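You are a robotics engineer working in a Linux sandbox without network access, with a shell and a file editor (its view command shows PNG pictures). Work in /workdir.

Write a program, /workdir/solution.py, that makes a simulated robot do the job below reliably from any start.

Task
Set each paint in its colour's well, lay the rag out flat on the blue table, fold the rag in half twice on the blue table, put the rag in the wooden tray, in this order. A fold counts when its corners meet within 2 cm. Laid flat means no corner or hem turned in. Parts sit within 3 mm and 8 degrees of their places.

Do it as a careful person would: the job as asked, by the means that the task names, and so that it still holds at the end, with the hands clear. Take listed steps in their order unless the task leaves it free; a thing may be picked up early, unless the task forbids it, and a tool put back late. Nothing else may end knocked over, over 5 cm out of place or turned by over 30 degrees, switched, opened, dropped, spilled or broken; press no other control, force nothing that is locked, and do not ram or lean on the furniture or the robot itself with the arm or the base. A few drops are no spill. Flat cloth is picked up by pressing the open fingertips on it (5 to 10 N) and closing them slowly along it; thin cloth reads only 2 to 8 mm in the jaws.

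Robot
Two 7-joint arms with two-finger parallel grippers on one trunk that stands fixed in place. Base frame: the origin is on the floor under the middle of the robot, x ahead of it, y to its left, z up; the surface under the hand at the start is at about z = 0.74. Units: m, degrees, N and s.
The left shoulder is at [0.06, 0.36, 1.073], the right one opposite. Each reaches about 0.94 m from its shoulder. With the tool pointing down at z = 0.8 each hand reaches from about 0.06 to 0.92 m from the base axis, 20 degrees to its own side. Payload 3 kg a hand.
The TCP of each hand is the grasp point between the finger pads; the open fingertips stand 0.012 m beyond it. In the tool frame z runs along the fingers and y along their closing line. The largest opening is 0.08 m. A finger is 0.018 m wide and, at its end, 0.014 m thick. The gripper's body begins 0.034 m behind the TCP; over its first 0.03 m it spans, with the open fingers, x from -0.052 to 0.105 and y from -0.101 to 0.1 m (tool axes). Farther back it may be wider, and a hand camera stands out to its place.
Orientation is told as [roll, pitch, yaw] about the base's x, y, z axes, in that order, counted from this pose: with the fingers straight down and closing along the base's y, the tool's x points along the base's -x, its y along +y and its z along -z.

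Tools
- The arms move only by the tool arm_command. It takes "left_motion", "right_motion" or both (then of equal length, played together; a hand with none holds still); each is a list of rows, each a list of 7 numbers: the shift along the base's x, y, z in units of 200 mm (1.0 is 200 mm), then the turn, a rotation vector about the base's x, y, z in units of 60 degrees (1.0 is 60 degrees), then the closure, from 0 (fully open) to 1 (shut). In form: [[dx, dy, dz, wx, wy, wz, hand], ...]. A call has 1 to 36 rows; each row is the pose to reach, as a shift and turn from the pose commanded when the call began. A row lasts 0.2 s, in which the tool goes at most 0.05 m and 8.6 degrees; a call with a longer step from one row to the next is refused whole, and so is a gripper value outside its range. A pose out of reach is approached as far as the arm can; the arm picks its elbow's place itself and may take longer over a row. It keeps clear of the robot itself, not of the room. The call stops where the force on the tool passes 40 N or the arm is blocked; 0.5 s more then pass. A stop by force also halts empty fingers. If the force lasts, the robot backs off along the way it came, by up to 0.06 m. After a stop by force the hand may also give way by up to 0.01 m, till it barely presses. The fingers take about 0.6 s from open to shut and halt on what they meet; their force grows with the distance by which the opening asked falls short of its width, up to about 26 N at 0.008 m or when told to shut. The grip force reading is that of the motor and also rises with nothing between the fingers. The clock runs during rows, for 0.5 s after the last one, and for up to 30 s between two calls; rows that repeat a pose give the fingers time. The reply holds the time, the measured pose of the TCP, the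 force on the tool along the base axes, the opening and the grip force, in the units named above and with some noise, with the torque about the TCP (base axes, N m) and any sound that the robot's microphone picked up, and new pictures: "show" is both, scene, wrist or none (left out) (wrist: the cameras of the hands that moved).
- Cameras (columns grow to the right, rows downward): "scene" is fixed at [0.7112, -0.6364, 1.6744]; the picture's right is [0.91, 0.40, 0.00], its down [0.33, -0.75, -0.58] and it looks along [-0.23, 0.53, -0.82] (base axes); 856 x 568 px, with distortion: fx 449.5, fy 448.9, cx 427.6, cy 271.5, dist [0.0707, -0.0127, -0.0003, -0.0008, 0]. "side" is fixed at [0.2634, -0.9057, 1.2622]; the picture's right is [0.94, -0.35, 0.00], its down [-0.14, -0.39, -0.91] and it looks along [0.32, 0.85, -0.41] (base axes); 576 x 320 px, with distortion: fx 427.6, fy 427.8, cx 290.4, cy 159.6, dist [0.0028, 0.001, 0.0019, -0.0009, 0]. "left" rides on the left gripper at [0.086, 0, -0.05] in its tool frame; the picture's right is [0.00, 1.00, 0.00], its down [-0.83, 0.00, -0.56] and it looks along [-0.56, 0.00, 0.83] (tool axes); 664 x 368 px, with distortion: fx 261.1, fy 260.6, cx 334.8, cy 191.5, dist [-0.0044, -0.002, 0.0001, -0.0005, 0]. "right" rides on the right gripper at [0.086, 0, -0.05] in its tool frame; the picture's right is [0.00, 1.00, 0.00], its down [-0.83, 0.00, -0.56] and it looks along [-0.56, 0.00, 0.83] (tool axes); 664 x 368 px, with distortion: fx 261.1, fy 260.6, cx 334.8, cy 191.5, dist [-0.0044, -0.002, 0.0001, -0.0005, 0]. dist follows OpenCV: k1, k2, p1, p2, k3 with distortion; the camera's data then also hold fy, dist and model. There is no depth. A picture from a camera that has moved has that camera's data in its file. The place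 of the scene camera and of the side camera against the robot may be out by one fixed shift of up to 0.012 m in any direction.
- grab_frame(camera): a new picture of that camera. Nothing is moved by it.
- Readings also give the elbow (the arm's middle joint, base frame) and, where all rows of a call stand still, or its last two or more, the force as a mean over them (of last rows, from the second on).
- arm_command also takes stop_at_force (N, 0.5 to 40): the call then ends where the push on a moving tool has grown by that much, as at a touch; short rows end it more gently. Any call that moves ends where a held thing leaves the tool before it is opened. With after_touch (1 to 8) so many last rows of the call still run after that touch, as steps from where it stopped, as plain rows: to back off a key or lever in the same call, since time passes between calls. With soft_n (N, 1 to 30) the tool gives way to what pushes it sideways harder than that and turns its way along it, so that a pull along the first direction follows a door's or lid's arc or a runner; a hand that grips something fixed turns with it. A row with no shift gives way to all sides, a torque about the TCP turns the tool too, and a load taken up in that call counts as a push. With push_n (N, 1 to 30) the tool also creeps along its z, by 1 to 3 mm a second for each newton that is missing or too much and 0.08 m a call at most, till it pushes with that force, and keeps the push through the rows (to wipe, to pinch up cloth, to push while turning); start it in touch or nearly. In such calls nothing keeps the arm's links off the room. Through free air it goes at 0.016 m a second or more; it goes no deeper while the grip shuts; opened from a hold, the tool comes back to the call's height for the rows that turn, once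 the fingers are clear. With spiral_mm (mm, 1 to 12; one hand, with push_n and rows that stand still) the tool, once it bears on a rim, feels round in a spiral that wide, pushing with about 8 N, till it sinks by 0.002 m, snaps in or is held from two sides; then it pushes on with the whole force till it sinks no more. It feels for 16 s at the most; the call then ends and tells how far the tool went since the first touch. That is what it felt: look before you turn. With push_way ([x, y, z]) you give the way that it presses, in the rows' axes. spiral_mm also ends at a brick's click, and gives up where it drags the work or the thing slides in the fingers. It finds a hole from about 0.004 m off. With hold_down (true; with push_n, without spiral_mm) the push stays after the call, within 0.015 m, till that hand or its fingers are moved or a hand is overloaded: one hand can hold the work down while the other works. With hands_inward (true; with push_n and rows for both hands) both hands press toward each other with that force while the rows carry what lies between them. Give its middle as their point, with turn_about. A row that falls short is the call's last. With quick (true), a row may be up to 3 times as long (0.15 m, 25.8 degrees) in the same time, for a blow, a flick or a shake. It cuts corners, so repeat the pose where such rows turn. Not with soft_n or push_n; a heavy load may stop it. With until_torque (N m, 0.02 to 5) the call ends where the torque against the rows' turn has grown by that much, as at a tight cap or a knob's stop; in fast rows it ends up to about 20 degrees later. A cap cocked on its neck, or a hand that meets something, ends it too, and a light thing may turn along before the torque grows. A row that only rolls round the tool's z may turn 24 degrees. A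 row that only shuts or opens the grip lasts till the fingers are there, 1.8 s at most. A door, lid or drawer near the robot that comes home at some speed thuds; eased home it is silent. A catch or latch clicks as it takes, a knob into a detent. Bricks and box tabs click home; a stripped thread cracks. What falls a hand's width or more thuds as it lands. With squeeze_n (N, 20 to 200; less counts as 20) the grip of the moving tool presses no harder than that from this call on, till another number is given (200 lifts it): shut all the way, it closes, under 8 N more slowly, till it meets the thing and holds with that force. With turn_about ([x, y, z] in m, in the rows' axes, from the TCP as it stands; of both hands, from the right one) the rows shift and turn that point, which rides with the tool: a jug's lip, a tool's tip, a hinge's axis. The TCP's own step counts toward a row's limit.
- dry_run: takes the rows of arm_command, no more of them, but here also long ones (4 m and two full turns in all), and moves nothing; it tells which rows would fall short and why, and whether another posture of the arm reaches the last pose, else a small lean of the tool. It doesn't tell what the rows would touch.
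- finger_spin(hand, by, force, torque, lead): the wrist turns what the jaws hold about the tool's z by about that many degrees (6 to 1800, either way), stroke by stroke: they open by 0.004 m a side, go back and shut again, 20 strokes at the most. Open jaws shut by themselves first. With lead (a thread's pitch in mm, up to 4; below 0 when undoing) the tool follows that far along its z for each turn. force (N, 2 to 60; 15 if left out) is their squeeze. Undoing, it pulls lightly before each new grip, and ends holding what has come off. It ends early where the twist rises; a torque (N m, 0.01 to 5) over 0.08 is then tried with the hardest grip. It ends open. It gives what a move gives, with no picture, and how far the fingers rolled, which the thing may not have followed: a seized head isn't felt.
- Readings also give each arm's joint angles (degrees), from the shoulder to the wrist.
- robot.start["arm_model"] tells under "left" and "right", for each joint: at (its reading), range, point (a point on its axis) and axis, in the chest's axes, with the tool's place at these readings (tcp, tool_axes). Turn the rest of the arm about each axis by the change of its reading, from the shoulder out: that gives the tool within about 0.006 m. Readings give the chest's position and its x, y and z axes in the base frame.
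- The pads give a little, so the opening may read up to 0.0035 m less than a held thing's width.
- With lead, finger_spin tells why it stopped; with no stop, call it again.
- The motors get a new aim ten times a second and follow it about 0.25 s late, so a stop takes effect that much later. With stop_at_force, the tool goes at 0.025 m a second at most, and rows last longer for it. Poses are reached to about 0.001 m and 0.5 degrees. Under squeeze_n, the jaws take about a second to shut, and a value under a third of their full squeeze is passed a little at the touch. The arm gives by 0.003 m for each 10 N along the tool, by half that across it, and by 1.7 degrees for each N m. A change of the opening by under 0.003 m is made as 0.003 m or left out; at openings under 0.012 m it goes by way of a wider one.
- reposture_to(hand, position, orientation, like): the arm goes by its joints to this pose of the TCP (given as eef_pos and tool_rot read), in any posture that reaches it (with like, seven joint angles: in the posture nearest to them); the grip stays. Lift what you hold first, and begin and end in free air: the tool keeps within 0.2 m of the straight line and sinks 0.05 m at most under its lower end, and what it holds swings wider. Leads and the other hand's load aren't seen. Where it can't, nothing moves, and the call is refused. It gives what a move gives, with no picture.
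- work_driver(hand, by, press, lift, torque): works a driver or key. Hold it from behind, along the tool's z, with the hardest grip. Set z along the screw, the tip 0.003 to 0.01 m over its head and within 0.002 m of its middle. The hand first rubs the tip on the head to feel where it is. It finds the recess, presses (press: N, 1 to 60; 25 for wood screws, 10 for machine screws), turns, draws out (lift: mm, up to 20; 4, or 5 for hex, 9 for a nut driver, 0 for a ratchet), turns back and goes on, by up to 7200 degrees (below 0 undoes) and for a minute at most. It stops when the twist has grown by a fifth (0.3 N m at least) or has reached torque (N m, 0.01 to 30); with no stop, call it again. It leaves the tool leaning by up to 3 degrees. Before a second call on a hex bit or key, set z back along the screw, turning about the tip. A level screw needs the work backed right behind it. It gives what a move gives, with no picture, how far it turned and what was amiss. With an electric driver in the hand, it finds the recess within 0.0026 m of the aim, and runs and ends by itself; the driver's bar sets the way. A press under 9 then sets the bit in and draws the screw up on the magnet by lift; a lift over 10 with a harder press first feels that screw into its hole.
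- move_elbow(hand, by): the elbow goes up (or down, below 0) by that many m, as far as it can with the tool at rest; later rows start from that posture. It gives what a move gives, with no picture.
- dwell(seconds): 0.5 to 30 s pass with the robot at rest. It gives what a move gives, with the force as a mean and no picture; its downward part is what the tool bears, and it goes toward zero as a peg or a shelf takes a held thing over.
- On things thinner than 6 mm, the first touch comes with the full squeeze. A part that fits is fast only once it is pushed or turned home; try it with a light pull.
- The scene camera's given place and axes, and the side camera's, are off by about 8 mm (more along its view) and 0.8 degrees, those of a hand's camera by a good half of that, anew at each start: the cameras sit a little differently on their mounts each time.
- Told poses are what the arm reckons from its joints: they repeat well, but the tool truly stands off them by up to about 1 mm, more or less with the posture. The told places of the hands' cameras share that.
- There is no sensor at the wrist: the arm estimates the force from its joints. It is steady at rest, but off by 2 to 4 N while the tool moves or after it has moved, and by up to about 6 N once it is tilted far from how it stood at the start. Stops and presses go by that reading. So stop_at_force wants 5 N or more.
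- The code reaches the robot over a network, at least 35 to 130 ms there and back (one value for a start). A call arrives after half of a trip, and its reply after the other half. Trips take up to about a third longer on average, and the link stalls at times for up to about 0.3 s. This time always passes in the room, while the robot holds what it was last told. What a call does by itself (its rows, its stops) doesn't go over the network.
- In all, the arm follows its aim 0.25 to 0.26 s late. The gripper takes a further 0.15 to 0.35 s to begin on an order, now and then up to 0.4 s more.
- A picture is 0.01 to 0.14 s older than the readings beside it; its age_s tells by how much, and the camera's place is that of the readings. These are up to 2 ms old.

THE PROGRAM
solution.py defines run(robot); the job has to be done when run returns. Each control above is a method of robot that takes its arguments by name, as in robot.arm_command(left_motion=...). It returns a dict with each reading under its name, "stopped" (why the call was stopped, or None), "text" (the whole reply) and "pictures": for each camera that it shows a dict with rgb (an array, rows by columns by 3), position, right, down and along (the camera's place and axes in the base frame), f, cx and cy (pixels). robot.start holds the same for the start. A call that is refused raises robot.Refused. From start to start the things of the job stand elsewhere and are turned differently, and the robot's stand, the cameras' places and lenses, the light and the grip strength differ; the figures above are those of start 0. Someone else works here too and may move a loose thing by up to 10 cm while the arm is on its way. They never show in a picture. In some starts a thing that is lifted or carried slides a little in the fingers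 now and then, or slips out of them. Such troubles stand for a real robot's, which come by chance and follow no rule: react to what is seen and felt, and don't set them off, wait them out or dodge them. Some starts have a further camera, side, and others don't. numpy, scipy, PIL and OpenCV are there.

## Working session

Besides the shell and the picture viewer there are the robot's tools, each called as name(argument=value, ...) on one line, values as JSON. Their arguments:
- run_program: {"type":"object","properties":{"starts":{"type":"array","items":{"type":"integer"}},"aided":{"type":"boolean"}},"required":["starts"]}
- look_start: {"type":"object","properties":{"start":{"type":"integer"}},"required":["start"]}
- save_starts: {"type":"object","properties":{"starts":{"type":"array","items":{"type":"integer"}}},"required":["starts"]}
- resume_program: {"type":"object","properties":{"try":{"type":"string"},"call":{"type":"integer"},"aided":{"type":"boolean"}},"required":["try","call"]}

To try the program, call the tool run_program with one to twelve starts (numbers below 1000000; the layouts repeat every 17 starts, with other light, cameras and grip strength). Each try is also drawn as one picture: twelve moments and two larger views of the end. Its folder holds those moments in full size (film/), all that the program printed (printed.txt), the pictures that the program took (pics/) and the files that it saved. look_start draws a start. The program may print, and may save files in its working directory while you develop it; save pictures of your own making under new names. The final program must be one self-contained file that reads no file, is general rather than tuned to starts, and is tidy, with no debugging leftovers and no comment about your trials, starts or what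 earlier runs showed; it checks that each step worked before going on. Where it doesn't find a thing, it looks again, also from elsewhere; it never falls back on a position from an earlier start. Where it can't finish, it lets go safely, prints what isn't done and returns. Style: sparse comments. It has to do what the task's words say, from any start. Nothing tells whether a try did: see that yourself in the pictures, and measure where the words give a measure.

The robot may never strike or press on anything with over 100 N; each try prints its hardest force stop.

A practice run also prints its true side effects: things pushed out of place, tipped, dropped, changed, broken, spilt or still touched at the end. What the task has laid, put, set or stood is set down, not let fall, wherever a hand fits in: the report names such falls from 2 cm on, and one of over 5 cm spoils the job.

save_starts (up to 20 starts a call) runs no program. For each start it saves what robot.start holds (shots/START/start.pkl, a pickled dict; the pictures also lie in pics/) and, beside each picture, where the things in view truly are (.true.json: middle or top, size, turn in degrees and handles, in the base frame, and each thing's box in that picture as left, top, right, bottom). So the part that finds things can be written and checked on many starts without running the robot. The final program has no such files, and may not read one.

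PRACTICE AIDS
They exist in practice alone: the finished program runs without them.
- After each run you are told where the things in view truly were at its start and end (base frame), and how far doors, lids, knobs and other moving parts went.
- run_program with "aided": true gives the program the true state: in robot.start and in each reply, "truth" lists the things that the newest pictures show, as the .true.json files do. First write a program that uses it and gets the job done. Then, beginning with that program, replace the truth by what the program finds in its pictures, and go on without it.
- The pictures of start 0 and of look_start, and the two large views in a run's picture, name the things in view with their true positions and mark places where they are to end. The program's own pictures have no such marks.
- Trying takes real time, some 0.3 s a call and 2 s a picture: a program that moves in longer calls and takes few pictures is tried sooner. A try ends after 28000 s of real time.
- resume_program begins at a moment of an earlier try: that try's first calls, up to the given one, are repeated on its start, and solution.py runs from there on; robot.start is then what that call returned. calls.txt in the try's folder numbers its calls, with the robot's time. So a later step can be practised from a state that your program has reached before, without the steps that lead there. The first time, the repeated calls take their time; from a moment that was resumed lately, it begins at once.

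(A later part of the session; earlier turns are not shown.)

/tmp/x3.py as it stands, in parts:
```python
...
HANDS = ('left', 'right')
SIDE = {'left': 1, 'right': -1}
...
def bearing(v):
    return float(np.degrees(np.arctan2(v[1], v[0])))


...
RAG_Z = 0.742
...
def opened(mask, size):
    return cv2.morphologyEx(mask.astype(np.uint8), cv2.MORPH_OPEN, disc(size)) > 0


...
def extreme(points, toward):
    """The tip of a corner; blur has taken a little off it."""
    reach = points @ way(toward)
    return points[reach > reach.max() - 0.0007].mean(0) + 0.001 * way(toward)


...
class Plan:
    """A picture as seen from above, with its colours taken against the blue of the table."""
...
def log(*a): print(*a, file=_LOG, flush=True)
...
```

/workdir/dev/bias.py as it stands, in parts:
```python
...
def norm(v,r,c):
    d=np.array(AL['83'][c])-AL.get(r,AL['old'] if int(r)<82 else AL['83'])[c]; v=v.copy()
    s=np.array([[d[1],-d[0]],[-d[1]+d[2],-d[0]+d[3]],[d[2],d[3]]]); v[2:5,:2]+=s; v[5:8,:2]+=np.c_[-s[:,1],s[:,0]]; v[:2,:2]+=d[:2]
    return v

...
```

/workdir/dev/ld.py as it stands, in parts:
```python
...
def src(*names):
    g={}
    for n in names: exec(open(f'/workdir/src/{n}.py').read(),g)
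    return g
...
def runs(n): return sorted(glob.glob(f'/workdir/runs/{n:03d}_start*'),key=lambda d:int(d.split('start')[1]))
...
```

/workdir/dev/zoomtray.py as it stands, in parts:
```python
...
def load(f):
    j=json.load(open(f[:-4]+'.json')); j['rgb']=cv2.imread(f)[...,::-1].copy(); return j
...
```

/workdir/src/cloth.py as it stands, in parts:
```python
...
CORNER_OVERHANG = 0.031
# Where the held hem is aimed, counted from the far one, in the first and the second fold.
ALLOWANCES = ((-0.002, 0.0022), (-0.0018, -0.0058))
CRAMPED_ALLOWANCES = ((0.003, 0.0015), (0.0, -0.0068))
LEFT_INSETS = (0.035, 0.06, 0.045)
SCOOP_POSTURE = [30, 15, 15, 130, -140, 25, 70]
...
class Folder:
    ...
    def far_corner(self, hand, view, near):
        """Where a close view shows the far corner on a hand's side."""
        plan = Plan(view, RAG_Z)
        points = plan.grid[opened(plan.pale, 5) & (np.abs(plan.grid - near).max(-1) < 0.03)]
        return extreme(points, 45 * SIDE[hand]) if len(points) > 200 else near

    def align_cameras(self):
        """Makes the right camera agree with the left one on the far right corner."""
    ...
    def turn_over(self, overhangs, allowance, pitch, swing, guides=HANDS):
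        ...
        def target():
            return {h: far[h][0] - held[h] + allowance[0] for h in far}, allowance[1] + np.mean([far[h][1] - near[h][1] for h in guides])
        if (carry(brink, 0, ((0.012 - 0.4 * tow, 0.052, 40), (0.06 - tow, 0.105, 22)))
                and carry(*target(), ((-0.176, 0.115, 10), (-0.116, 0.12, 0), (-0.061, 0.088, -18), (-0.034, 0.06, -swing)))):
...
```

View /workdir/dev/a.png

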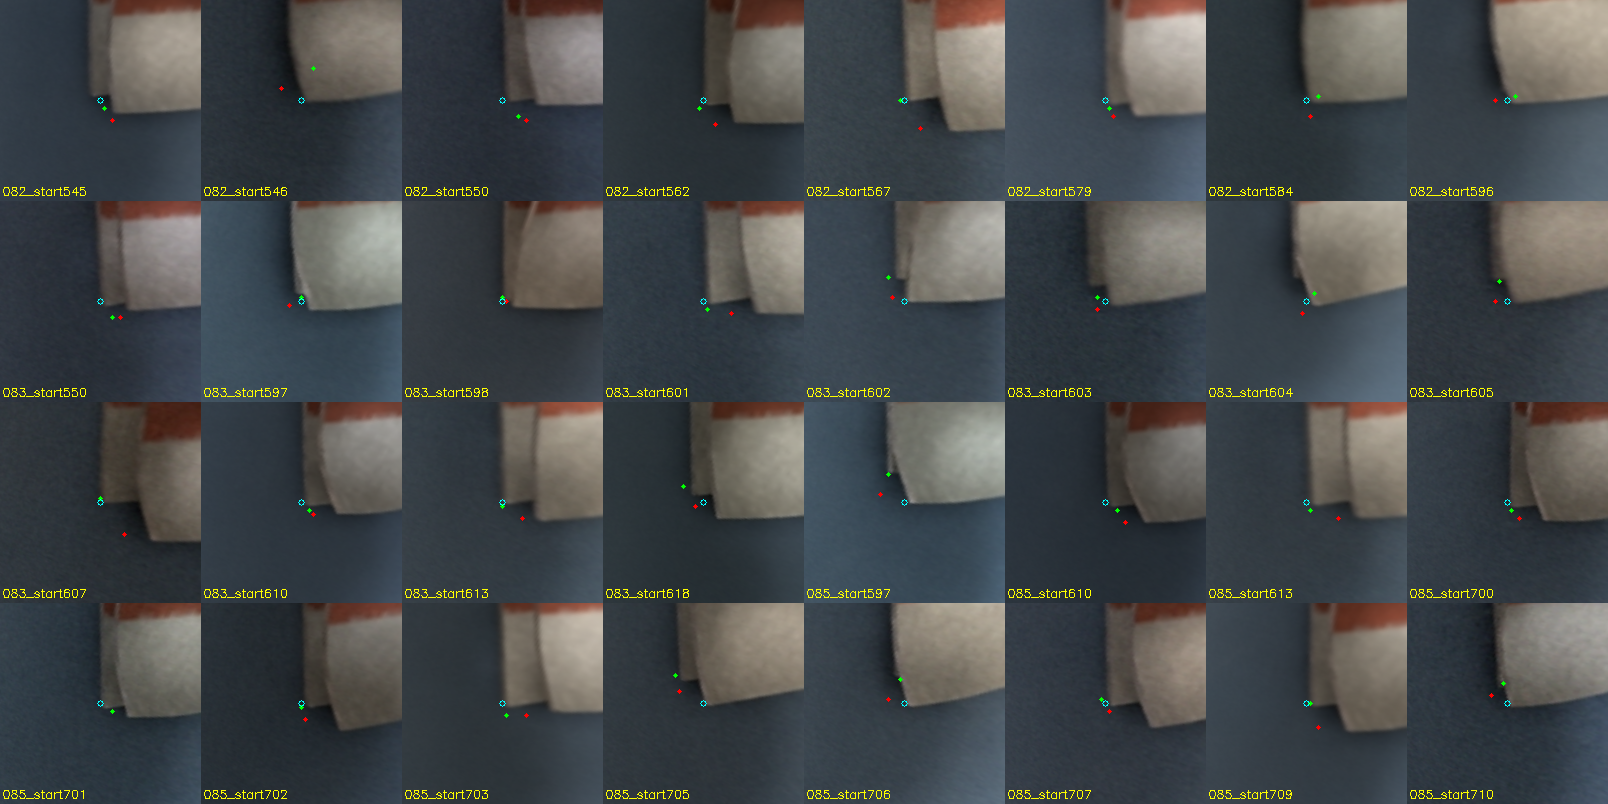

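```bash
cd /workdir/dev && cat > fc2.py <<'E'
import pickle,numpy as np
R=pickle.load(open('fc.pkl','rb'))
np.set_printoptions(precision=1,suppress=True,linewidth=200)
def box(r,rad):
    p=r['pts']; c=p[np.linalg.norm(p-r['seen'],axis=1)<rad]
    return np.array([c[:,0].max(),c[:,1].min()])
def soft(r,rad,t=0.7):
    p=r['pts']; c=p[np.linalg.norm(p-r['seen'],axis=1)<rad]
    return np.array([np.sort(c[:,0])[-6:].mean(),np.sort(c[:,1])[:6].mean()])
mid=np.array([(r['C'][0,:2]+r['C'][3,:2])/2 for r in R]); c3=np.array([r['C'][3,:2] for r in R]); c0=np.array([r['C'][0,:2] for r in R])
old=np.array([r['seen'] for r in R])
print('old',(old-mid).mean(0),(old-mid).std(0),np.abs(old-mid-(old-mid).mean(0)).max(0))
for rad in (10,14,18,22,28):
  for f in (box,soft):
    e=np.array([f(r,rad) for r in R]); print(f.__name__,rad,(e-mid).mean(0),(e-mid).std(0),np.abs(e-mid-(e-mid).mean(0)).max(0),'| c3',(e-c3).std(0),'c0',(e-c0).std(0),'new-old',(e-old).mean(0))
# landing relative to the old estimate
top=np.array([(r['C'][1,:2]+r['C'][2,:2])/2 for r in R])
for run in ('073','078','080','082','083','085'):
    k=[i for i,r in enumerate(R) if f'/{run}_' in r['d']]
    e=np.array([box(R[i],18) for i in k])
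    print(run,len(k),'top-seen',(top-old)[k].mean(0),(top-old)[k].std(0),'top-mid',(top-mid)[k].mean(0),(top-mid)[k].std(0),'with box',((top-mid)[k]+e-old[k]).mean(0),((top-mid)[k]+e-old[k]).std(0))
E
python fc2.py
```

```text
old [-0.3 -0.3] [3.  2.8] [8.3 6.8]
box 10 [ 1.  -0.9] [2.6 2. ] [7.8 4.4] | c3 [3.  2.1] c0 [2.5 3.4] new-old [ 1.3 -0.6]
soft 10 [ 0.5 -0.7] [2.7 2.1] [8.1 4.6] | c3 [3.1 2.1] c0 [2.7 3.6] new-old [ 0.8 -0.4]
box 14 [ 1.8 -1.2] [2.3 1.9] [7.  4.6] | c3 [3.  2.2] c0 [1.9 3.3] new-old [ 2.1 -0.9]
soft 14 [ 1.4 -1. ] [2.3 1.9] [7.2 4.3] | c3 [2.9 2.1] c0 [2.  3.4] new-old [ 1.8 -0.7]
box 18 [ 2.  -1.3] [2.3 1.9] [6.8 4.5] | c3 [3.1 2.2] c0 [1.9 3.2] new-old [ 2.3 -0.9]
soft 18 [ 1.8 -1.2] [2.3 1.9] [6.9 4.6] | c3 [3.  2.2] c0 [1.9 3.3] new-old [ 2.1 -0.9]
box 22 [ 2.  -1.3] [2.3 1.9] [6.8 4.5] | c3 [3.1 2.2] c0 [1.9 3.2] new-old [ 2.3 -1. ]
soft 22 [ 1.8 -1.3] [2.3 1.9] [6.8 4.5] | c3 [3.  2.2] c0 [1.8 3.2] new-old [ 2.1 -1. ]
box 28 [ 2.  -1.4] [2.3 2. ] [6.8 4.9] | c3 [3.1 2.2] c0 [1.9 3.3] new-old [ 2.3 -1.1]
soft 28 [ 1.8 -1.3] [2.3 1.9] [6.8 4.6] | c3 [3.  2.2] c0 [1.8 3.3] new-old [ 2.1 -1. ]
073 10 top-seen [4.8 1.2] [2.  1.8] top-mid [6.  2.3] [2.4 2.9] with box [6.8 1. ] [2.2 2.5]
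078 12 top-seen [2.9 2.6] [1.3 3.3] top-mid [3.4 2.4] [3.8 2.8] with box [4.7 1.6] [3.2 2.4]/workdir/dev/fc2.py:21: RuntimeWarning: Mean of empty slice.
  print(run,len(k),'top-seen',(top-old)[k].mean(0),(top-old)[k].std(0),'top-mid',(top-mid)[k].mean(0),(top-mid)[k].std(0),'with box',((top-mid)[k]+e-old[k]).mean(0),((top-mid)[k]+e-old[k]).std(0))
numpy/_core/_methods.py:136: RuntimeWarning: invalid value encountered in divide
  ret = um.true_divide(
numpy/_core/_methods.py:222: RuntimeWarning: Degrees of freedom <= 0 for slice
  ret = _var(a, axis=axis, dtype=dtype, out=out, ddof=ddof,
numpy/_core/_methods.py:180: RuntimeWarning: invalid value encountered in divide
  arrmean = um.true_divide(arrmean, div, out=arrmean,
numpy/_core/_methods.py:211: RuntimeWarning: invalid value encountered in divide
  ret = um.true_divide(
Traceback (most recent call last):
  File "/workdir/dev/fc2.py", line 21, in <module>
    print(run,len(k),'top-seen',(top-old)[k].mean(0),(top-old)[k].std(0),'top-mid',(top-mid)[k].mean(0),(top-mid)[k].std(0),'with box',((top-mid)[k]+e-old[k]).mean(0),((top-mid)[k]+e-old[k]).std(0))
                                                                                                                                        ~~~~~~~~~~~~^~
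ValueError: operands could not be broadcast together with shapes (0,2) (0,) 
```

```bash
cd /workdir/dev && sed -i "s/'080',//" fc2.py && python fc2.py | tail -5; cat >> fc2.py <<'E'
for r in R[-12:]:
    m=(r['C'][0,:2]+r['C'][3,:2])/2; t=(r['C'][1,:2]+r['C'][2,:2])/2
    print(r['d'][-3:],int(r['edge']),'top-mid',t-m,'with box',t-m+box(r,18)-r['seen'],'top-c3',t-r['C'][3,:2],'with box',t-r['C'][3,:2]+box(r,18)-r['seen'])
E
python fc2.py | tail -12
```

```text
073 10 top-seen [4.8 1.2] [2.  1.8] top-mid [6.  2.3] [2.4 2.9] with box [6.8 1. ] [2.2 2.5]
078 12 top-seen [2.9 2.6] [1.3 3.3] top-mid [3.4 2.4] [3.8 2.8] with box [4.7 1.6] [3.2 2.4]
082 12 top-seen [0.6 0. ] [2.4 1.6] top-mid [-1.5 -1.6] [4.7 2.5] with box [ 2.1 -2.2] [3.9 2.1]
083 12 top-seen [0.2 1. ] [1.7 2.4] top-mid [-0.5  0.7] [3.6 3.1] with box [ 1.9 -0.6] [2.7 2.6]
085 12 top-seen [-2.5  1.2] [1.1 2.2] top-mid [-2.8  1. ] [3.4 4.1] with box [0.3 0.2] [1.7 2.5]
597 496 top-mid [3.  8.5] with box [3.3 4.2] top-c3 [5.5 7.5] with box [5.8 3.2]
610 395 top-mid [-6.5 -5.5] with box [-2.2 -4.8] top-c3 [-5.  -4.5] with box [-0.7 -3.8]
613 295 top-mid [-5.5 -1. ] with box [-2.2 -0.3] top-c3 [-4.5  2.5] with box [-1.2  3.2]
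700 445 top-mid [-5.5 -2.5] with box [-1.2 -1.8] top-c3 [-4.5 -1.5] with box [-0.2 -0.8]
701 446 top-mid [-3.5  0.5] with box [-0.2  1.2] top-c3 [-3.5  0.5] with box [-0.2  1.2]
702 445 top-mid [-4.5  0.5] with box [1.8 1.2] top-c3 [-3.  1.] with box [3.3 1.7]
703 245 top-mid [-3. -1.] with box [-0.7 -1.3] top-c3 [-3.   1.5] with box [-0.7  1.2]
705 345 top-mid [2.5 6. ] with box [2.8 0.7] top-c3 [4.5 6.5] with box [4.8 1.2]
706 396 top-mid [0.5 6.5] with box [0.8 4.2] top-c3 [3. 5.] with box [3.3 2.7]
707 346 top-mid [-4.  -3.5] with box [ 1.3 -2.8] top-c3 [-2.5 -2.5] with box [ 2.8 -1.8]
709 446 top-mid [-7.5 -0.5] with box [-0.2  0.2] top-c3 [-4.5  0.5] with box [2.8 1.2]
710 345 top-mid [0.5 4. ] with box [0.8 1.7] top-c3 [2.  2.5] with box [2.3 0.2]
```

```bash
cd /workdir/dev && cat > fc3.py <<'E'
from ld import *
import re
from multiprocessing import Pool
G=src('core','see','table')
def one(d):
    L=open(d+'/log.txt').read().split('\n'); out=[]
    edge=float(next(l for l in L if l.startswith('N table')).split()[2])/1000
    far=[np.array(re.findall(r'-?\d+',l),float) for l in L if l.startswith('N far')]
    for fold,fe in enumerate(far[:2]):
        if len(fe)!=6: continue
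        for h,sg,seen in (('left',1,fe[:2]),('right',-1,fe[2:4])):
            near=seen/1000+[edge,0]; best=None
            for f in sorted(glob.glob(d+f'/pics/*{h}.json')):
                pic=json.load(open(f)); p=np.array(pic['position'])
                if 0.8<p[2]<0.9 and np.linalg.norm(p[:2]-near)<0.13 and -sg*pic['along'][1]>0.3 and pic['along'][0]<-0.15:
                    best=f
                    if fold==0: break
            if not best: continue
            pic=json.load(open(best)); pic['rgb']=G['brightened'](cv2.imread(best[:-5]+'.png')[...,::-1].copy(),np.median(cv2.imread(d+f'/pics/000_{h}.png')))
            plan=G['Plan'](G['View'](pic),0.742)
            pts=plan.grid[G['opened'](plan.pale,5)&(np.abs(plan.grid-near).max(-1)<0.03)]
            if len(pts)<200: continue
            tip=G['extreme'](pts,45*sg); c=pts[np.linalg.norm(pts-tip,axis=1)<0.016]
            out.append((fold,h,(np.array([c[:,0].max(),sg*(sg*c[:,1]).max()])-tip)*1000))
    return out
R=sum(Pool(6).map(one,runs(83)+runs(85)),[])
for fold in (0,1):
    for h in ('left','right'):
        v=np.array([r[2] for r in R if r[:2]==(fold,h)]); print(fold,h,len(v),v.mean(0).round(1),v.std(0).round(1),np.abs(v).max(0).round(1))
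E
python fc3.py; sed -n '/def far_corner/,/def turn_over/p' ../src/cloth.py
```

```text
0 left 24 [ 0.5 -0.7] [0.4 0. ] [1.3 0.7]
0 right 24 [1.5 0.7] [0.5 0.1] [2.3 0.7]
1 left 12 [3. 2.] [0.7 0.8] [4.3 3.3]
1 right 12 [ 3.1 -0.8] [2.4 2.1] [7.3 5.3]
    def far_corner(self, hand, view, near):
        """Where a close view shows the far corner on a hand's side."""
        plan = Plan(view, RAG_Z)
        points = plan.grid[opened(plan.pale, 5) & (np.abs(plan.grid - near).max(-1) < 0.03)]
        return extreme(points, 45 * SIDE[hand]) if len(points) > 200 else near

    def align_cameras(self):
        """Makes the right camera agree with the left one on the far right corner."""
        rig, corner = self.rig, self.rag.corner(-45)
        rig.stand_aside('left')
        view = rig.look('right', corner - [0.06, 0], 0.14, 90, 10)
        off = corner - self.far_corner('right', view, corner)
        log('N align', I(off))
        if np.linalg.norm(off) < 0.015:
            rig.camera_error['right'][:3] += view.axes.T @ at(off, 0)

    def turn_over(self, overhangs, allowance, pitch, swing, guides=HANDS):
```

```bash
cd /workdir && python - <<'E'
s=open('src/cloth.py').read()
old=s[s.index("    def far_corner(self"):s.index("    def align_cameras(self")]
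s=s.replace(old,'''    def far_corner(self, hand, view, near):
        """Where a close view shows the far corner on a hand's side; of several layers, the outermost hems count."""
        plan = Plan(view, RAG_Z)
        points = plan.grid[opened(plan.pale, 5) & (np.abs(plan.grid - near).max(-1) < 0.03)]
        if len(points) < 200:
            return near
        outward = np.array([1, SIDE[hand]])
        points = points[np.linalg.norm(points - extreme(points, bearing(outward)), axis=1) < 0.016]
        return outward * (outward * points).max(0)

''')
old=s[s.index("# Where the held hem is aimed"):s.index("LEFT_INSETS =")]
s=s.replace(old,'''# Where the held hem is aimed, counted from the far one, in the first and the second fold: each hand's x, then y.
ALLOWANCES = ((-0.002, -0.002, 0.0025), (-0.0068, -0.0002, -0.0053))
CRAMPED_ALLOWANCES = ((0.003, 0.003, 0.0018), (-0.005, 0.0016, -0.0063))
''')
old='''            return {h: far[h][0] - held[h] + allowance[0] for h in far}, allowance[1] + np.mean([far[h][1] - near[h][1] for h in guides])
'''
assert old in s
s=s.replace(old,'''            xs = {h: far[h][0] - held[h] + extra for h, extra in zip(HANDS, allowance)}
            return xs, allowance[2] + np.mean([far[h][1] - near[h][1] for h in guides])
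''')
open('src/cloth.py','w').write(s)
E
./mk.sh final && python dev/fake.py | tail -2; ./mk.sh x3
```

```text
Done
298 calls
```

```bash
cd /workdir && ls && cat mk.sh && head -30 solution.py && wc -l solution.py src/*.py && cat src/cloth.py
```

```text
dev
final_084.py
mk.sh
pics
runs
shots
solution.py
src
src_055
src_063
src_065
src_070
src_072
src_073
src_078
src_079
src_081
src_083
start0
#!/bin/bash
# mk.sh devfile | mk.sh final
cd /workdir; S="src/core.py src/see.py src/table.py src/patch.py src/paints.py src/cloth.py"
if [ $1 = final ]; then cat $S src/main.py | grep -v '^ *log(' > solution.py; else cat $S src/main.py dev/spy.py dev/hook.py dev/$1.py > solution.py; fi
python -m pyflakes solution.py 2>/dev/null; python -c "import ast;ast.parse(open('/workdir/solution.py').read())"
"""Sets the paints in their wells, lays the rag flat, folds it twice and puts it in the wooden tray."""
import itertools

import cv2
import numpy as np
from scipy.optimize import least_squares
from scipy.spatial.transform import Rotation

cv2.setNumThreads(1)

HANDS = ('left', 'right')
SIDE = {'left': 1, 'right': -1}
OTHER = {'left': 'right', 'right': 'left'}
SHOULDER = {'left': np.array([0.06, 0.36, 1.073]), 'right': np.array([0.06, -0.36, 1.073])}
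CAMERA_MOUNT = np.array([0.086, 0.0, -0.05])
CAMERA_PITCH = 34.0
SIGHT = np.array([-0.47, 0.0, 0.88])
TABLE_Z = 0.74
DOWN = [0, 0, -1]
OPEN = 0.08
FINGERTIP = 0.012
FINGER_HULL = [(x, y, z) for x in (-0.012, 0.012) for y, z in ((-0.002, 0.014), (0.018, 0.014), (0.034, -0.05), (-0.002, -0.05))]
FULL_STRETCH = 0.703
ASIDE = np.array([0.45, 0.42])
ORDINARY_POSTURE = [-5, -15, 0, 145, 0, 50, -60]


class Trouble(Exception):
    """A step can't be done."""

  1628 solution.py
   568 src/cloth.py
   240 src/core.py
    29 src/main.py
   363 src/paints.py
    92 src/patch.py
    70 src/see.py
   143 src/table.py
  3133 total


RIM_GRIP = (0.116, 0.766)
TRAY_SPOTS = np.array([[0.58, -0.1], [0.58, -0.4], [0.75, -0.2], [0.45, -0.2], [0.58, 0.1]])
RAG_SPOTS = np.array([[0.58, 0.1], [0.72, 0.15], [0.45, 0.1], [0.58, -0.15], [0.58, 0.35]])
LEANING_REACH = 0.845
GRIP_SPOT = np.array([0.008, 0.756])
CRAMPED_EDGE = 0.28
CORNER_OVERHANG = 0.031
# Where the held hem is aimed, counted from the far one, in the first and the second fold: each hand's x, then y.
ALLOWANCES = ((-0.002, -0.002, 0.0025), (-0.0068, -0.0002, -0.0053))
CRAMPED_ALLOWANCES = ((0.003, 0.003, 0.0018), (-0.005, 0.0016, -0.0063))
LEFT_INSETS = (0.035, 0.06, 0.045)
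SCOOP_POSTURE = [30, 15, 15, 130, -140, 25, 70]
SCOOP_SWINGS = (42, 38, 34, 30, 27, 24, 22, 20, 19, 18, 17, 15)


def closing(side, angle=0.0, pitch=0.0, swing=0.0):
    """Axes that close along a bearing, with the camera on its 'left' or 'right' side."""
    return tipped(facing(angle - 90 * SIDE[side], pitch), angle, swing)


def by_tip(tip, axes, opening=None):
    return tip - FINGERTIP * axes[:, 2], axes, opening


def upright_reach(hand, spot):
    return stretch(hand, at(spot, 0.75), closing(hand)) < FULL_STRETCH - 0.004


def nearer_hand(spot):
    return 'left' if spot[1] > 0 else 'right'


def beyond_reach(spot):
    """How far a spot lies past what either hand can touch when it leans."""
    return max(np.linalg.norm(spot - SHOULDER[nearer_hand(spot)][:2]) - LEANING_REACH, 0)


class Tray:
    """The wooden tray, slid by its rim with the right hand; angle is the bearing of that rim."""

    def __init__(self, rig):
        self.rig = rig
        self.middle = TRAY_SPOTS[0]
        self.angle = -90.0
        self.home = None
        self.find()

    def find(self):
        self.rig.stand_aside('left')
        for spot in [self.middle, *TRAY_SPOTS]:
            for _ in range(2):
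                view = self.rig.look('right', spot, 0.4, 0)
                found = Plan(view, RIM_Z).tray()
                if not found:
                    break
                self.middle = found[0]
                self.angle += wrap(found[1] - self.angle, 90)
                if np.linalg.norm(self.middle - spot) < 0.08:
                    return view
                spot = self.middle
        raise Trouble("the wooden tray wasn't found")

    def hand_pose(self, middle, angle, rise=0.0):
        return at(middle + RIM_GRIP[0] * way(angle), RIM_GRIP[1] + rise), facing(angle + 90), None

    def slide(self, goal, angle):
        rig = self.rig
        for _ in range(5):
            self.find()
            if np.linalg.norm(self.middle - goal) < 0.02 and abs(self.angle - angle) < 8:
                return
            rig.travel('right', *self.hand_pose(self.middle, self.angle, 0.034)[:2], 0.04)
            if rig.move(right=self.hand_pose(self.middle, self.angle), stop_at_force=8):
                rig.grip(['right'], 0, rest=2, squeeze_n=60)
                if rig.gap('right') > 0.001:
                    self.home = self.home or (self.middle, self.angle)
                    rig.move(right=self.hand_pose(goal, angle, 0.001), step=0.025, rest=1)
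                    self.middle, self.angle = goal, angle
            rig.grip(['right'], 0.035, rest=1)
            rig.shift(['right'], [0, 0, 0.08])
        raise Trouble("the wooden tray couldn't be slid")


class Folder:
    """Lays the rag flat, folds it twice and puts it in the tray.

    Hems are slid over the table's near edge, where the fingers can take all layers by their faces.
    """

    def __init__(self, rig):
        self.rig = rig
        self.palette = self.tray = self.rag = self.edge = self.end = self.lane = None
        self.overhang, self.allowances = 0.023, ALLOWANCES

    def make_room(self):
        """Finds the table's near edge and a lane to work in, and slides the tray to the table's right end."""
        rig = self.rig
        self.tray = Tray(rig)
        self.end = end = self.table_limit('right', 1, [(self.tray.middle[0], y) for y in (-0.42, -0.65, -0.2)], 0.4)
        rig.stand_aside('right')
        self.lane = max(min(np.clip(0, end + 0.48, end + 0.58), self.palette.border()[:, 1].min() - 0.2), end + 0.46)
        self.edge = self.table_limit('left', 0, [(x, self.lane) for x in (0.42, 0.28, 0.6)], 0.4)
        self.edge = self.table_limit('left', 0, [(self.edge + d, self.lane) for d in (0, 0.04)], 0.2)
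        log('N table', I(self.edge), 'lane', I(self.lane), 'end', I(end))
        x = max(self.edge + 0.21, 0.5)
        if self.edge < CRAMPED_EDGE:
            # Close to the robot's body the fingers come in steeply, and a drooping hem would buckle on them.
            x, self.overhang, self.allowances = self.edge + 0.42, 0.018, CRAMPED_ALLOWANCES
        self.tray.slide(np.array([x, end + 0.14]), -90.0)

    def table_limit(self, hand, axis, spots, height):
        for spot in spots:
            limit = Plan(self.rig.look(hand, np.array(spot), height, 0), TABLE_Z).table_limit(axis)
            if limit is not None and abs(limit - spot[axis]) < 0.7 * height:
                return limit
        raise Trouble("the table's edge wasn't found")

    def look(self, spot=None, height=0.46):
        """The outline of the part of the rag that lies on the table."""
        for spot in [self.rag.middle if spot is None else spot, *RAG_SPOTS]:
            for _ in range(3):
                hand = 'left' if spot[1] > self.lane - 0.25 else 'right'
                self.rig.stand_aside(OTHER[hand])
                plan = Plan(self.rig.look(hand, spot, height, 0), RAG_Z)
                mask = plan.rag([self.palette.border()])
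                if not mask.any():
                    break
                self.rag = plan.outline(mask)
                if self.rag:
                    return self.rag
                spot, height = plan.grid[mask].mean(0) + [0.02, 0], min(height + 0.06, 0.56)
        raise Trouble("the rag wasn't found")

    def touch(self, hand, point, axes):
        """Lowers the fingertips until they feel the table."""
        for _ in range(3):
            self.rig.move(**{hand: (point - [0, 0, 0.008], axes, None)}, stop_at_force=6)
            if self.rig.place(hand)[2] < point[2] + 0.009 + 0.02 * np.linalg.norm(axes[:2, 2]):
                return
        raise Trouble('the fingertips met something above the table')

    def stand(self, left, right, opening, push, angle=0.0):
        """Sets the fingertips of both hands on the cloth."""
        rig, poses = self.rig, {}
        if left[1] - right[1] < 0.17:
            raise Trouble('the rag is too bunched up for two hands')
        for hand, spot in zip(HANDS, (left, right)):
            # Near the body an upright hand would be in line with its forearm, where the wrist jerks.
            axes = closing(hand, angle, 0, np.interp(spot[0], (0.35, 0.45), (-14, 0)))
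            out = 0.006 * unit(spot - SHOULDER[hand][:2])
            poses[hand] = by_tip(at(spot, 0.741), within_reach(hand, at(spot + out, 0.745), axes))[:2]
            if rig.place(hand)[2] < 0.84:
                rig.move(**{hand: (at(rig.place(hand), 0.86), None, None)})
        rig.move(**{h: (at(p[:2] + 0.03 * SIDE[h] * way(angle + 90), 0.86), a, opening) for h, (p, a) in poses.items()})
        for hand in HANDS:
            rig.raise_elbow(hand)
        rig.move(**{h: [(at(p, z), a, opening) for z in (0.81, 0.775)] for h, (p, a) in poses.items()}, rest=1)
        for hand in HANDS:
            self.touch(hand, *poses[hand])
        rig.shift(HANDS, [1e-5, 0, 0], rest=1, push_n=push, push_way=DOWN)

    def drag(self, starts, ends):
        """Slides two spots of the cloth along the table under shut fingertips."""
        rig = self.rig
        self.stand(*starts, 0.0, 4)
        goals = {h: (rig.place(h) + at(b - a, 0), None, None) for h, a, b in zip(HANDS, starts, ends)}
        rig.move(**goals, step=0.015, count=4, rest=2, push_n=4, push_way=DOWN)
        rig.shift(HANDS, [0, 0, 0.06], step=0.02)

    def push(self, start, end, axes, opening, turn=0.0, hand='right', spread=0.0):
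        """Slides, turns or spreads the cloth under the fingertips of one hand."""
        rig = self.rig
        rig.stand_aside(OTHER[hand])
        point = by_tip(at(start, 0.741), axes)[0]
        rig.travel(hand, at(point, 0.785), axes, opening)
        self.touch(hand, point, axes)
        turned = Rotation.from_euler('z', turn, degrees=True).as_matrix() @ axes
        goal = rig.place(hand) + at(end - start, -0.0005)
        rig.move(**{hand: (goal, turned, opening + spread)}, step=0.012, count=3, rest=1, push_n=4, push_way=DOWN)
        rig.shift([hand], [0, 0, 0.06], step=0.02)

    def pull(self, start, end):
        """Draws one spot of the cloth along with the nearer hand."""
        def farther(hand):
            return max((p - SHOULDER[hand][:2] for p in (start, end)), key=np.linalg.norm)
        hand = min(HANDS, key=lambda h: np.linalg.norm(farther(h)))
        out = farther(hand)
        spot = SHOULDER[hand][:2] + out + 0.012 * unit(out)
        self.push(start, end, within_reach(hand, at(spot, 0.745), facing(bearing(out) - 60 * SIDE[hand])), 0.0, 0, hand)

    def draw_on_table(self):
        """Draws the rag off the near edge and into the lane."""
        rag = self.look(self.rag.middle if self.rag else RAG_SPOTS[0])
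        for _ in range(3):
            shift = np.array([0.08 * (rag.points[:, 0].min() < self.edge + 0.004), max(self.lane - 0.05 - rag.middle[1], 0)])
            if shift.max() < 0.07:
                return
            self.pull(rag.middle, rag.middle + shift)
            rag = self.look(rag.middle + shift)

    def draw_near(self):
        """Brings the far corners within reach of the upright hands."""
        for _ in range(6):
            for hand, toward, inset in (('right', -110, (-0.03, 0.02)), ('left', 180, (-0.07, -0.025))):
                corner = self.rag.corner(45 * SIDE[hand])
                grip = corner - [0.018, 0.012 * SIDE[hand]]
                far = next((d for d in np.arange(0, 0.25, 0.005) if upright_reach(hand, grip + d * way(toward))), 0.25)
                if far:
                    spot = min(np.linspace(corner + inset, self.rag.middle, 10), key=beyond_reach)
                    shift = (far + 0.015) * way(toward)
                    self.pull(spot, spot + np.maximum(shift, [self.edge + 0.07 - self.rag.middle[0], -1]))
                    self.look()
                    break
            else:
                return
        raise Trouble("the rag couldn't be brought within reach")

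    def let_go(self):
        """Opens the hands and lifts them clear."""
        self.rig.grip(HANDS, 0.044, count=2, rest=1)
        self.rig.shift(HANDS, [0, 0, 0.07], step=0.02)

    def carry_hem(self, stations, **options):
        """Moves both hands through (middle, bearing, width, height)."""
        return self.rig.move(**{h: [(at(middle + SIDE[h] * width / 2 * way(angle + 90), z), closing(h, angle), None)
                                    for middle, angle, width, z in stations] for h in HANDS}, **options)

    def shake_out(self):
        """Hangs the rag up by its far corners and lays it down from the near hem on."""
        rig = self.rig
        left, right = self.rag.corner(45), self.rag.corner(-45)
        angle = bearing(left - right) - 90
        left, right = left + [-0.018, -0.012] @ frame(angle), right + [-0.018, 0.012] @ frame(angle)
        self.stand(left, right, 0.044, 7, angle)
        rig.shift(HANDS, [1e-5, 0, 0], 0.013, count=6, push_n=7)
        rig.grip(HANDS, 0, rest=2, push_n=7, squeeze_n=26)
        if rig.holds(HANDS):
            hem = np.array([max(np.clip(self.edge + 0.08, 0.4, 0.535), self.edge + 0.035), self.lane])
            width = RAG_SIZE - 0.026
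            start = np.r_[(left + right) / 2, angle, np.linalg.norm(left - right)]
            stations = []
            for share, back, z in ((0, 0.005, 0.79), (0.1, 0.05, 0.92), (0.4, 0.06, 1.052), (1, 0, 1.072)):
                now = start + share * (np.r_[hem - [0.03, 0], 0, width] - start)
                stations.append((now[:2] - back * way(now[2]), now[2], now[3], z))
            self.carry_hem(stations, step=0.03, rest=3)
            self.carry_hem([(hem + [x, 0], 0, width, z) for x, z in (
                (-0.02, 1.052), (0.06, 0.952), (0.2, 0.83), (0.26, 0.78), (0.295, 0.759))], step=0.025, rest=1)
            self.rag.middle = hem + [RAG_SIZE / 2, 0]
        self.let_go()

    def spread(self):
        """Tows a side hem to its place in the lane, which opens the pleats, then draws the corners to theirs."""
        x = np.clip(0.5, self.edge + 0.025, self.edge + 0.07)
        middle = np.array([x + RAG_SIZE / 2, self.lane])
        for side in (-1, 1):
            across = self.rag.points[np.abs(self.rag.points[:, 0] - self.rag.middle[0]) < 0.004]
            spot, goal = extreme(across, 90 * side) - [0, 0.025 * side], middle + [0, 0.135 * side]
            if side * (goal[1] - spot[1]) > 0.04:
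                self.pull(spot, goal)
                self.look(middle + [0.02, 0])
        for corners, outward in (([0, 1], [[-1, 1], [-1, -1]]), ([3, 2], [[1, 1], [1, -1]])):
            spots = self.rag.corners()[corners] - 0.02 * np.array(outward)
            self.drag(spots, middle + (RAG_SIZE / 2 - 0.02) * np.array(outward))
            self.look(middle)

    def drag_hem(self, x, inset):
< truncated lines 334-368 >
...rap(out, 180)), out, 2))
            self.push(start, end, axes, 0.0, 0, hand, 0.056)
            self.look()

    def lies_flat(self, slack):
        """Whether the outline is a full square, with no corner or hem missing."""
        corners = self.rag.corners()
        sides = np.roll(corners, -1, 0) - corners
        lengths = np.linalg.norm(sides, axis=1)
        inside = [(self.rag.points - c) @ way(bearing(side) + 90) for c, side in zip(corners, sides)]
        return (np.abs(lengths - RAG_SIZE).max() < slack and np.min(inside, 0).max() < slack
                and self.rag.area > RAG_SIZE * (RAG_SIZE - slack))

    def lay_flat(self, folded):
        """Spreads the rag on the table; where layers lie on each other, it is hung up first."""
        self.draw_on_table()
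        for attempt in range(5):
            if attempt == 3 or ((folded or attempt) and not self.lies_flat(0.04)):
                self.draw_near()
                self.shake_out()
                self.draw_on_table()
            self.spread()
            if self.lies_flat(0.04):
                self.drag_hem(max(self.rag.corners()[:2, 0].mean() - 0.05, self.edge + 0.018), 0.03)
                for corners, diagonal in (([3, 1], 0.456), ([0, 2], 0.448)):
                    self.look()
                    self.smooth(corners, diagonal)
                self.look()
                self.iron()
                if self.lies_flat(0.014):
                    return
        raise Trouble("the rag doesn't lie flat")

    def in_reach(self, poses):
        motion = {h + '_motion': self.rig.motion(h, [p[h] for p in poses]) for h in poses[0]}
        return 'short' not in self.rig.robot.dry_run(**motion)['text']

    def follow(self, poses, **options):
        return self.rig.move(**{h: [p[h] for p in poses] for h in poses[0]}, **options)

    def scoop(self, spots, overhangs, thickness, least_gap, pitch=0.0, angle=0.0):
        """Takes the overhanging cloth by its faces, at spots on the table's edge; angle points into the table."""
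        rig = self.rig

        def pose(hand, x, z, opening, swing, apart=0.0):
            """Places the lower fingertip; x counts from the table's edge and z from its top."""
            x, z = (x, z) + opening / 2 * way(swing)
            return by_tip(at(spots[hand] + [x, SIDE[hand] * apart] @ frame(angle), TABLE_Z + z),
                          closing('left' if angle else hand, angle, pitch, swing), opening)

        def stroke(hand, low):
            depth, high = min(0.032, 0.078 * np.sin(np.radians(low)) - thickness), min(45, low + 12)
            outside, last = -overhangs[hand] - 0.012, max(0.001, 0.019 - overhangs[hand])
            under = min(-0.008, (depth - 0.008) * np.tan(np.radians(low)) - overhangs[hand])
            top = 0.009 + 0.0004 * (45 - high)
            return [pose(hand, *station) for station in (
                (outside, 0.04, 0.078, low), (outside, -depth, 0.078, low), (under, -depth, 0.078, low),
                (under, -0.004, 0.078, 0.7 * low + 0.3 * high), (0.7 * under + 0.3 * last, 0.006, 0.078, 0.3 * low + 0.7 * high),
                (last, top, 0.078, high), (last, top, 0.02, high))]
        inside = 0.05 if angle else 0.57 - self.edge
        ready = {h: pose(h, inside, 0.14, 0.066, 45, 0.05) for h in spots}
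        for hand in HANDS:
            rig.stand_aside(hand)
        self.follow([{h: pose(h, inside, 0.16, 0.066, 0, 0.05) for h in spots}])
        if not all(rig.reposture(h, *ready[h][:2], ORDINARY_POSTURE if angle else SCOOP_POSTURE) for h in spots):
            rig.clear_away()
            return False
        # The nearer the edge is to the robot's body, the less the fingers can swing and the shallower they reach.
        for low in SCOOP_SWINGS:
            path = [dict(zip(spots, step)) for step in zip(*(stroke(h, low) for h in spots))]
            if self.in_reach([{h: (p - [0, 0, 0.003], a, o) for h, (p, a, o) in step.items()} for step in path]):
                break
        else:
            raise Trouble("the hands can't get under the table's edge")
        log('N low', low, I(list(overhangs.values())))
        if (self.follow(path[:1]) and self.follow(path[1:3], step=0.018, rest=1)
                and self.follow(path[3:6], count=2) and self.follow(path[6:], count=11, rest=1)):
            rig.grip(spots, 0, rest=1, squeeze_n=26)
            if min(rig.gap(hand) for hand in spots) > least_gap:
                return True
            self.follow(path[:2:-1], count=4)
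        self.follow([path[1], path[0], ready], step=0.02)
        rig.clear_away()
        return False

    def far_corner(self, hand, view, near):
        """Where a close view shows the far corner on a hand's side; of several layers, the outermost hems count."""
        plan = Plan(view, RAG_Z)
        points = plan.grid[opened(plan.pale, 5) & (np.abs(plan.grid - near).max(-1) < 0.03)]
        if len(points) < 200:
            return near
        outward = np.array([1, SIDE[hand]])
        points = points[np.linalg.norm(points - extreme(points, bearing(outward)), axis=1) < 0.016]
        return outward * (outward * points).max(0)

    def align_cameras(self):
        """Makes the right camera agree with the left one on the far right corner."""
        rig, corner = self.rig, self.rag.corner(-45)
        rig.stand_aside('left')
        view = rig.look('right', corner - [0.06, 0], 0.14, 90, 10)
        off = corner - self.far_corner('right', view, corner)
        log('N align', I(off))
        if np.linalg.norm(off) < 0.015:
            rig.camera_error['right'][:3] += view.axes.T @ at(off, 0)

    def turn_over(self, overhangs, allowance, pitch, swing, guides=HANDS):
        """Lays the held hem on the far one; each hand watches the far corner on its side, and the guides steer sideways."""
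        rig = self.rig
        near = {h: self.rag.corner(135 * SIDE[h]) for h in HANDS}
        far = {h: self.rag.corner(45 * SIDE[h]) for h in HANDS}
        tips = {h: rig.place(h) + FINGERTIP * rig.axes(h)[:, 2] for h in HANDS}
        grips = {h: tip[1] for h, tip in tips.items()}
        # A grip that ended higher or farther out has less of the hem in the jaws.
        held = {h: overhangs[h] + (tips[h][::2] - [self.edge, 0] - GRIP_SPOT) @ [1, -1] for h in HANDS}
        # A far hem that is out of reach is towed nearer by the held one.
        tow = np.clip(far['right'][0] - max(0.69, self.edge + 0.205), 0, 0.12)
        far = {h: corner - [0.8 * tow, 0] for h, corner in far.items()}
        brink = dict.fromkeys(HANDS, self.edge)

        def carry(xs, y, stations, step=0.02):
            poses = [{h: by_tip([xs[h] + x, grips[h] + y, TABLE_Z + z], closing(h, 0, pitch, lean))
                      for h in HANDS} for x, z, lean in stations]
            return self.follow(poses, step=step, rest=1) and rig.holds(HANDS)

        def target():
            xs = {h: far[h][0] - held[h] + extra for h, extra in zip(HANDS, allowance)}
            return xs, allowance[2] + np.mean([far[h][1] - near[h][1] for h in guides])
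        if (carry(brink, 0, ((0.012 - 0.4 * tow, 0.052, 40), (0.06 - tow, 0.105, 22)))
                and carry(*target(), ((-0.176, 0.115, 10), (-0.116, 0.12, 0), (-0.061, 0.088, -18), (-0.034, 0.06, -swing)))):
            log('N guess', [I(c - [self.edge, 0]) for c in far.values()], 'near', [I(c[1]) for c in near.values()], 'held', I(list(held.values())))
            far = {h: self.far_corner(h, rig.view(h), corner) for h, corner in far.items()}
            log('N far', [I(c - [self.edge, 0]) for c in far.values()], I(list(overhangs.values())))
            self.rag.middle = far['right'] + [-0.08, (grips['left'] - grips['right']) / 2 + 0.02]
            if carry(*target(), ((-0.01, 0.036, -swing),), 0.012):
                rig.grip(HANDS, 0.04, count=2, rest=1)
                rig.shift(HANDS, [0.018, 0, 0.005], step=0.01)
                rig.shift(HANDS, [0, 0, 0.07], step=0.02)
                return True
        carry(brink, 0, ((0.06, 0.105, 22), (0.005, 0.025, 30)))
        rig.clear_away()
        return False

    def measures(self, width, length):
        """Whether the outline has the size of the folded rag; the folds' bulges add to it."""
        excess = np.sort(self.rag.size(self.rag.heading(0))) - [width, length]
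        return excess.min() > -0.02 and excess.max() < 0.028

    def overhangs(self, lengths):
        """How far each side of the cloth hangs over the near edge, told from its far corner."""
        return self.edge - (self.rag.corners()[[3, 2], 0] - lengths)

    def first_fold(self, left_inset):
        lengths = np.subtract(*self.rag.corners()[[[3, 2], [0, 1]], 0])
        self.drag_hem(self.edge - self.overhang, 0.05)
        for _ in range(3):
            corners, overhangs = self.look().corners(), self.overhangs(lengths)
            if np.abs(overhangs - self.overhang).max() < 0.35 * self.overhang:
                break
            spots = corners[:2] + [[0.05, -0.018], [0.05, 0.018]]
            self.drag(spots, spots + np.outer(np.clip(overhangs - self.overhang, -0.03, 0.03), [1, 0]))
        else:
            return False
        self.align_cameras()
        spots = {'left': (self.edge, corners[0, 1] - left_inset), 'right': (self.edge, corners[1, 1] + 0.013)}
        overhangs = dict(zip(HANDS, overhangs))
        if not (self.scoop(spots, overhangs, 0.005, 0.001) and self.turn_over(overhangs, self.allowances[0], 0, 30)):
            return False
        self.look()
        return self.measures(RAG_SIZE / 2, RAG_SIZE)

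    def second_fold(self):
        """Turns the strip end on, with its hems to the right, and folds it like the whole rag."""
        angle, middle = self.rag.heading(90), np.array([max(self.edge + 0.19, 0.5), self.lane])
        self.push(self.rag.middle, middle, facing(angle - 90), OPEN, -angle)
        for least_gap in (0.0022, 0.0022, 0.001):
            angle = self.look(middle).heading(0)
            if not self.measures(RAG_SIZE / 2, RAG_SIZE):
                break
            corners = self.rag.corners(angle)
            lengths, end = np.linalg.norm(corners[[3, 2]] - corners[:2], axis=1), corners[:2].mean(0)
            self.push(end + 0.06 * way(angle), np.array([self.edge - self.overhang + 0.06, self.lane]), facing(angle), OPEN, -angle)
            y = self.look([self.edge + 0.14, self.lane]).corner(-135)[1]
            left, right = self.overhangs(lengths)
            spots = {'left': (self.edge, y + 0.135), 'right': (self.edge, y + 0.015)}
            if (abs(right - self.overhang) < 0.012
                    and self.scoop(spots, {'left': 0.7 * left + 0.3 * right, 'right': right}, 0.006, least_gap, -12)
                    and self.turn_over({'left': left, 'right': right}, self.allowances[1], -12, 24, ['right'])):
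                self.look(height=0.32)
                return self.measures(RAG_SIZE / 2, RAG_SIZE / 2)
            spot = self.look().middle + [0.07, 0]
            self.push(spot, spot + [0.045, 0], facing(0), OPEN)
        return False

    def pick_brink(self):
        """A spot on the table's edge where the fingers can reach deep, and the bearing from it into the table."""
        if self.edge >= CRAMPED_EDGE:
            return np.array([self.edge, self.lane - 0.05]), 0.0
        self.rig.stand_aside('left')
        x = self.edge + 0.14
        return np.array([x, self.table_limit('right', 1, [(x, self.end + d) for d in (0, 0.04)], 0.2)]), 90.0

    def take_square(self, brink, inward):
        """Turns the loose corners to a spot on the table's edge and takes them there."""
        angle, middle = self.rag.heading(90) + 45, brink + 0.15 * way(inward)
        for _ in range(3):
            self.push(self.rag.middle, middle, facing(angle), 0.07, inward - angle)
            angle = self.look(middle, 0.32).heading(inward + 45) - 45
            if not self.measures(RAG_SIZE / 2, RAG_SIZE / 2):
                break
            spot = self.rag.corner(angle + 180) + 0.072 * way(angle)
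            self.push(spot, brink + (0.072 - CORNER_OVERHANG) * way(inward), facing(angle), 0.06, inward - angle)
            self.tray.find()
            inside, along = frame(inward) @ (self.look(brink + 0.08 * way(inward), 0.32).points - brink).T
            cut = along[inside < inside.min() + 0.004]
            spot = brink + (cut.min() + cut.max()) / 2 * way(inward + 90)
            if np.ptp(cut) > 0.03 and self.scoop({'right': spot}, {'right': CORNER_OVERHANG - 0.004}, 0.009, 0.001, 0, inward):
                return True
            angle = self.look().heading(inward + 45) - 45
        return False

    def lay_in_tray(self, inward):
        """Hangs the folded rag from its corner and lays it along the tray's diagonal."""
        rig, angle, side = self.rig, 135 + self.tray.angle, 'left' if inward else 'right'
        grip = rig.place('right')[:2]

        def carry(poses, step, rest=1):
            return rig.move(right=poses, step=step, rest=rest) and rig.holds(['right'])

        def over_tray(*stations):
            return [(at(self.tray.middle + x * way(angle), z), closing(side, angle, 0, lean), None) for x, z, lean in stations]
        lift = [(at(grip + x * way(inward), z), closing(side, inward, 0, lean), None)
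                for x, z, lean in ((0.005, 0.815, 45), (0.04, 0.915, 22), (0.12, 1.025, 0))]
        if carry(lift, 0.02) and carry(over_tray((0.11, 1.005, 0)), 0.025, 2):
            rig.raise_elbow('right')
            carry(over_tray((0.11, 0.957, 5), (0.04, 0.921, 20), (-0.03, 0.855, 27), (-0.08, 0.792, 27)), 0.015)
            rig.grip(['right'], 0.04, count=2, rest=1)
            rig.shift(['right'], at(-0.018 * way(angle), 0.006), step=0.01)
            rig.shift(['right'], [0, 0, 0.08], step=0.02)
            return True
        rig.clear_away()
        return False

    def in_tray(self):
        plan = Plan(self.tray.find(), 0.748)
        self.rag = plan.outline(plan.rag_on_wood())
        return bool(self.rag and self.measures(RAG_SIZE / 2, RAG_SIZE / 2)
                    and np.abs((self.rag.points - self.tray.middle) @ frame(self.tray.angle).T).max() < TRAY_SIZE / 2)

    def fold_and_stow(self, palette, done):
        """Begins again from the flat rag when a fold fails; done lists the steps that hold."""
        self.palette = palette
        self.make_room()
        for attempt, left_inset in enumerate(LEFT_INSETS):
            del done[1:]
            self.lay_flat(folded=attempt > 0)
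            done.append(STEPS[1])
            if self.first_fold(left_inset) and self.second_fold():
                done.append(STEPS[2])
                brink, inward = self.pick_brink()
                if self.take_square(brink, inward) and self.lay_in_tray(inward):
                    break
        else:
            raise Trouble("the rag didn't come through the folds and the carrying")
        if not self.in_tray():
            raise Trouble("the rag doesn't lie folded inside the tray")
        done.append(STEPS[3])
```

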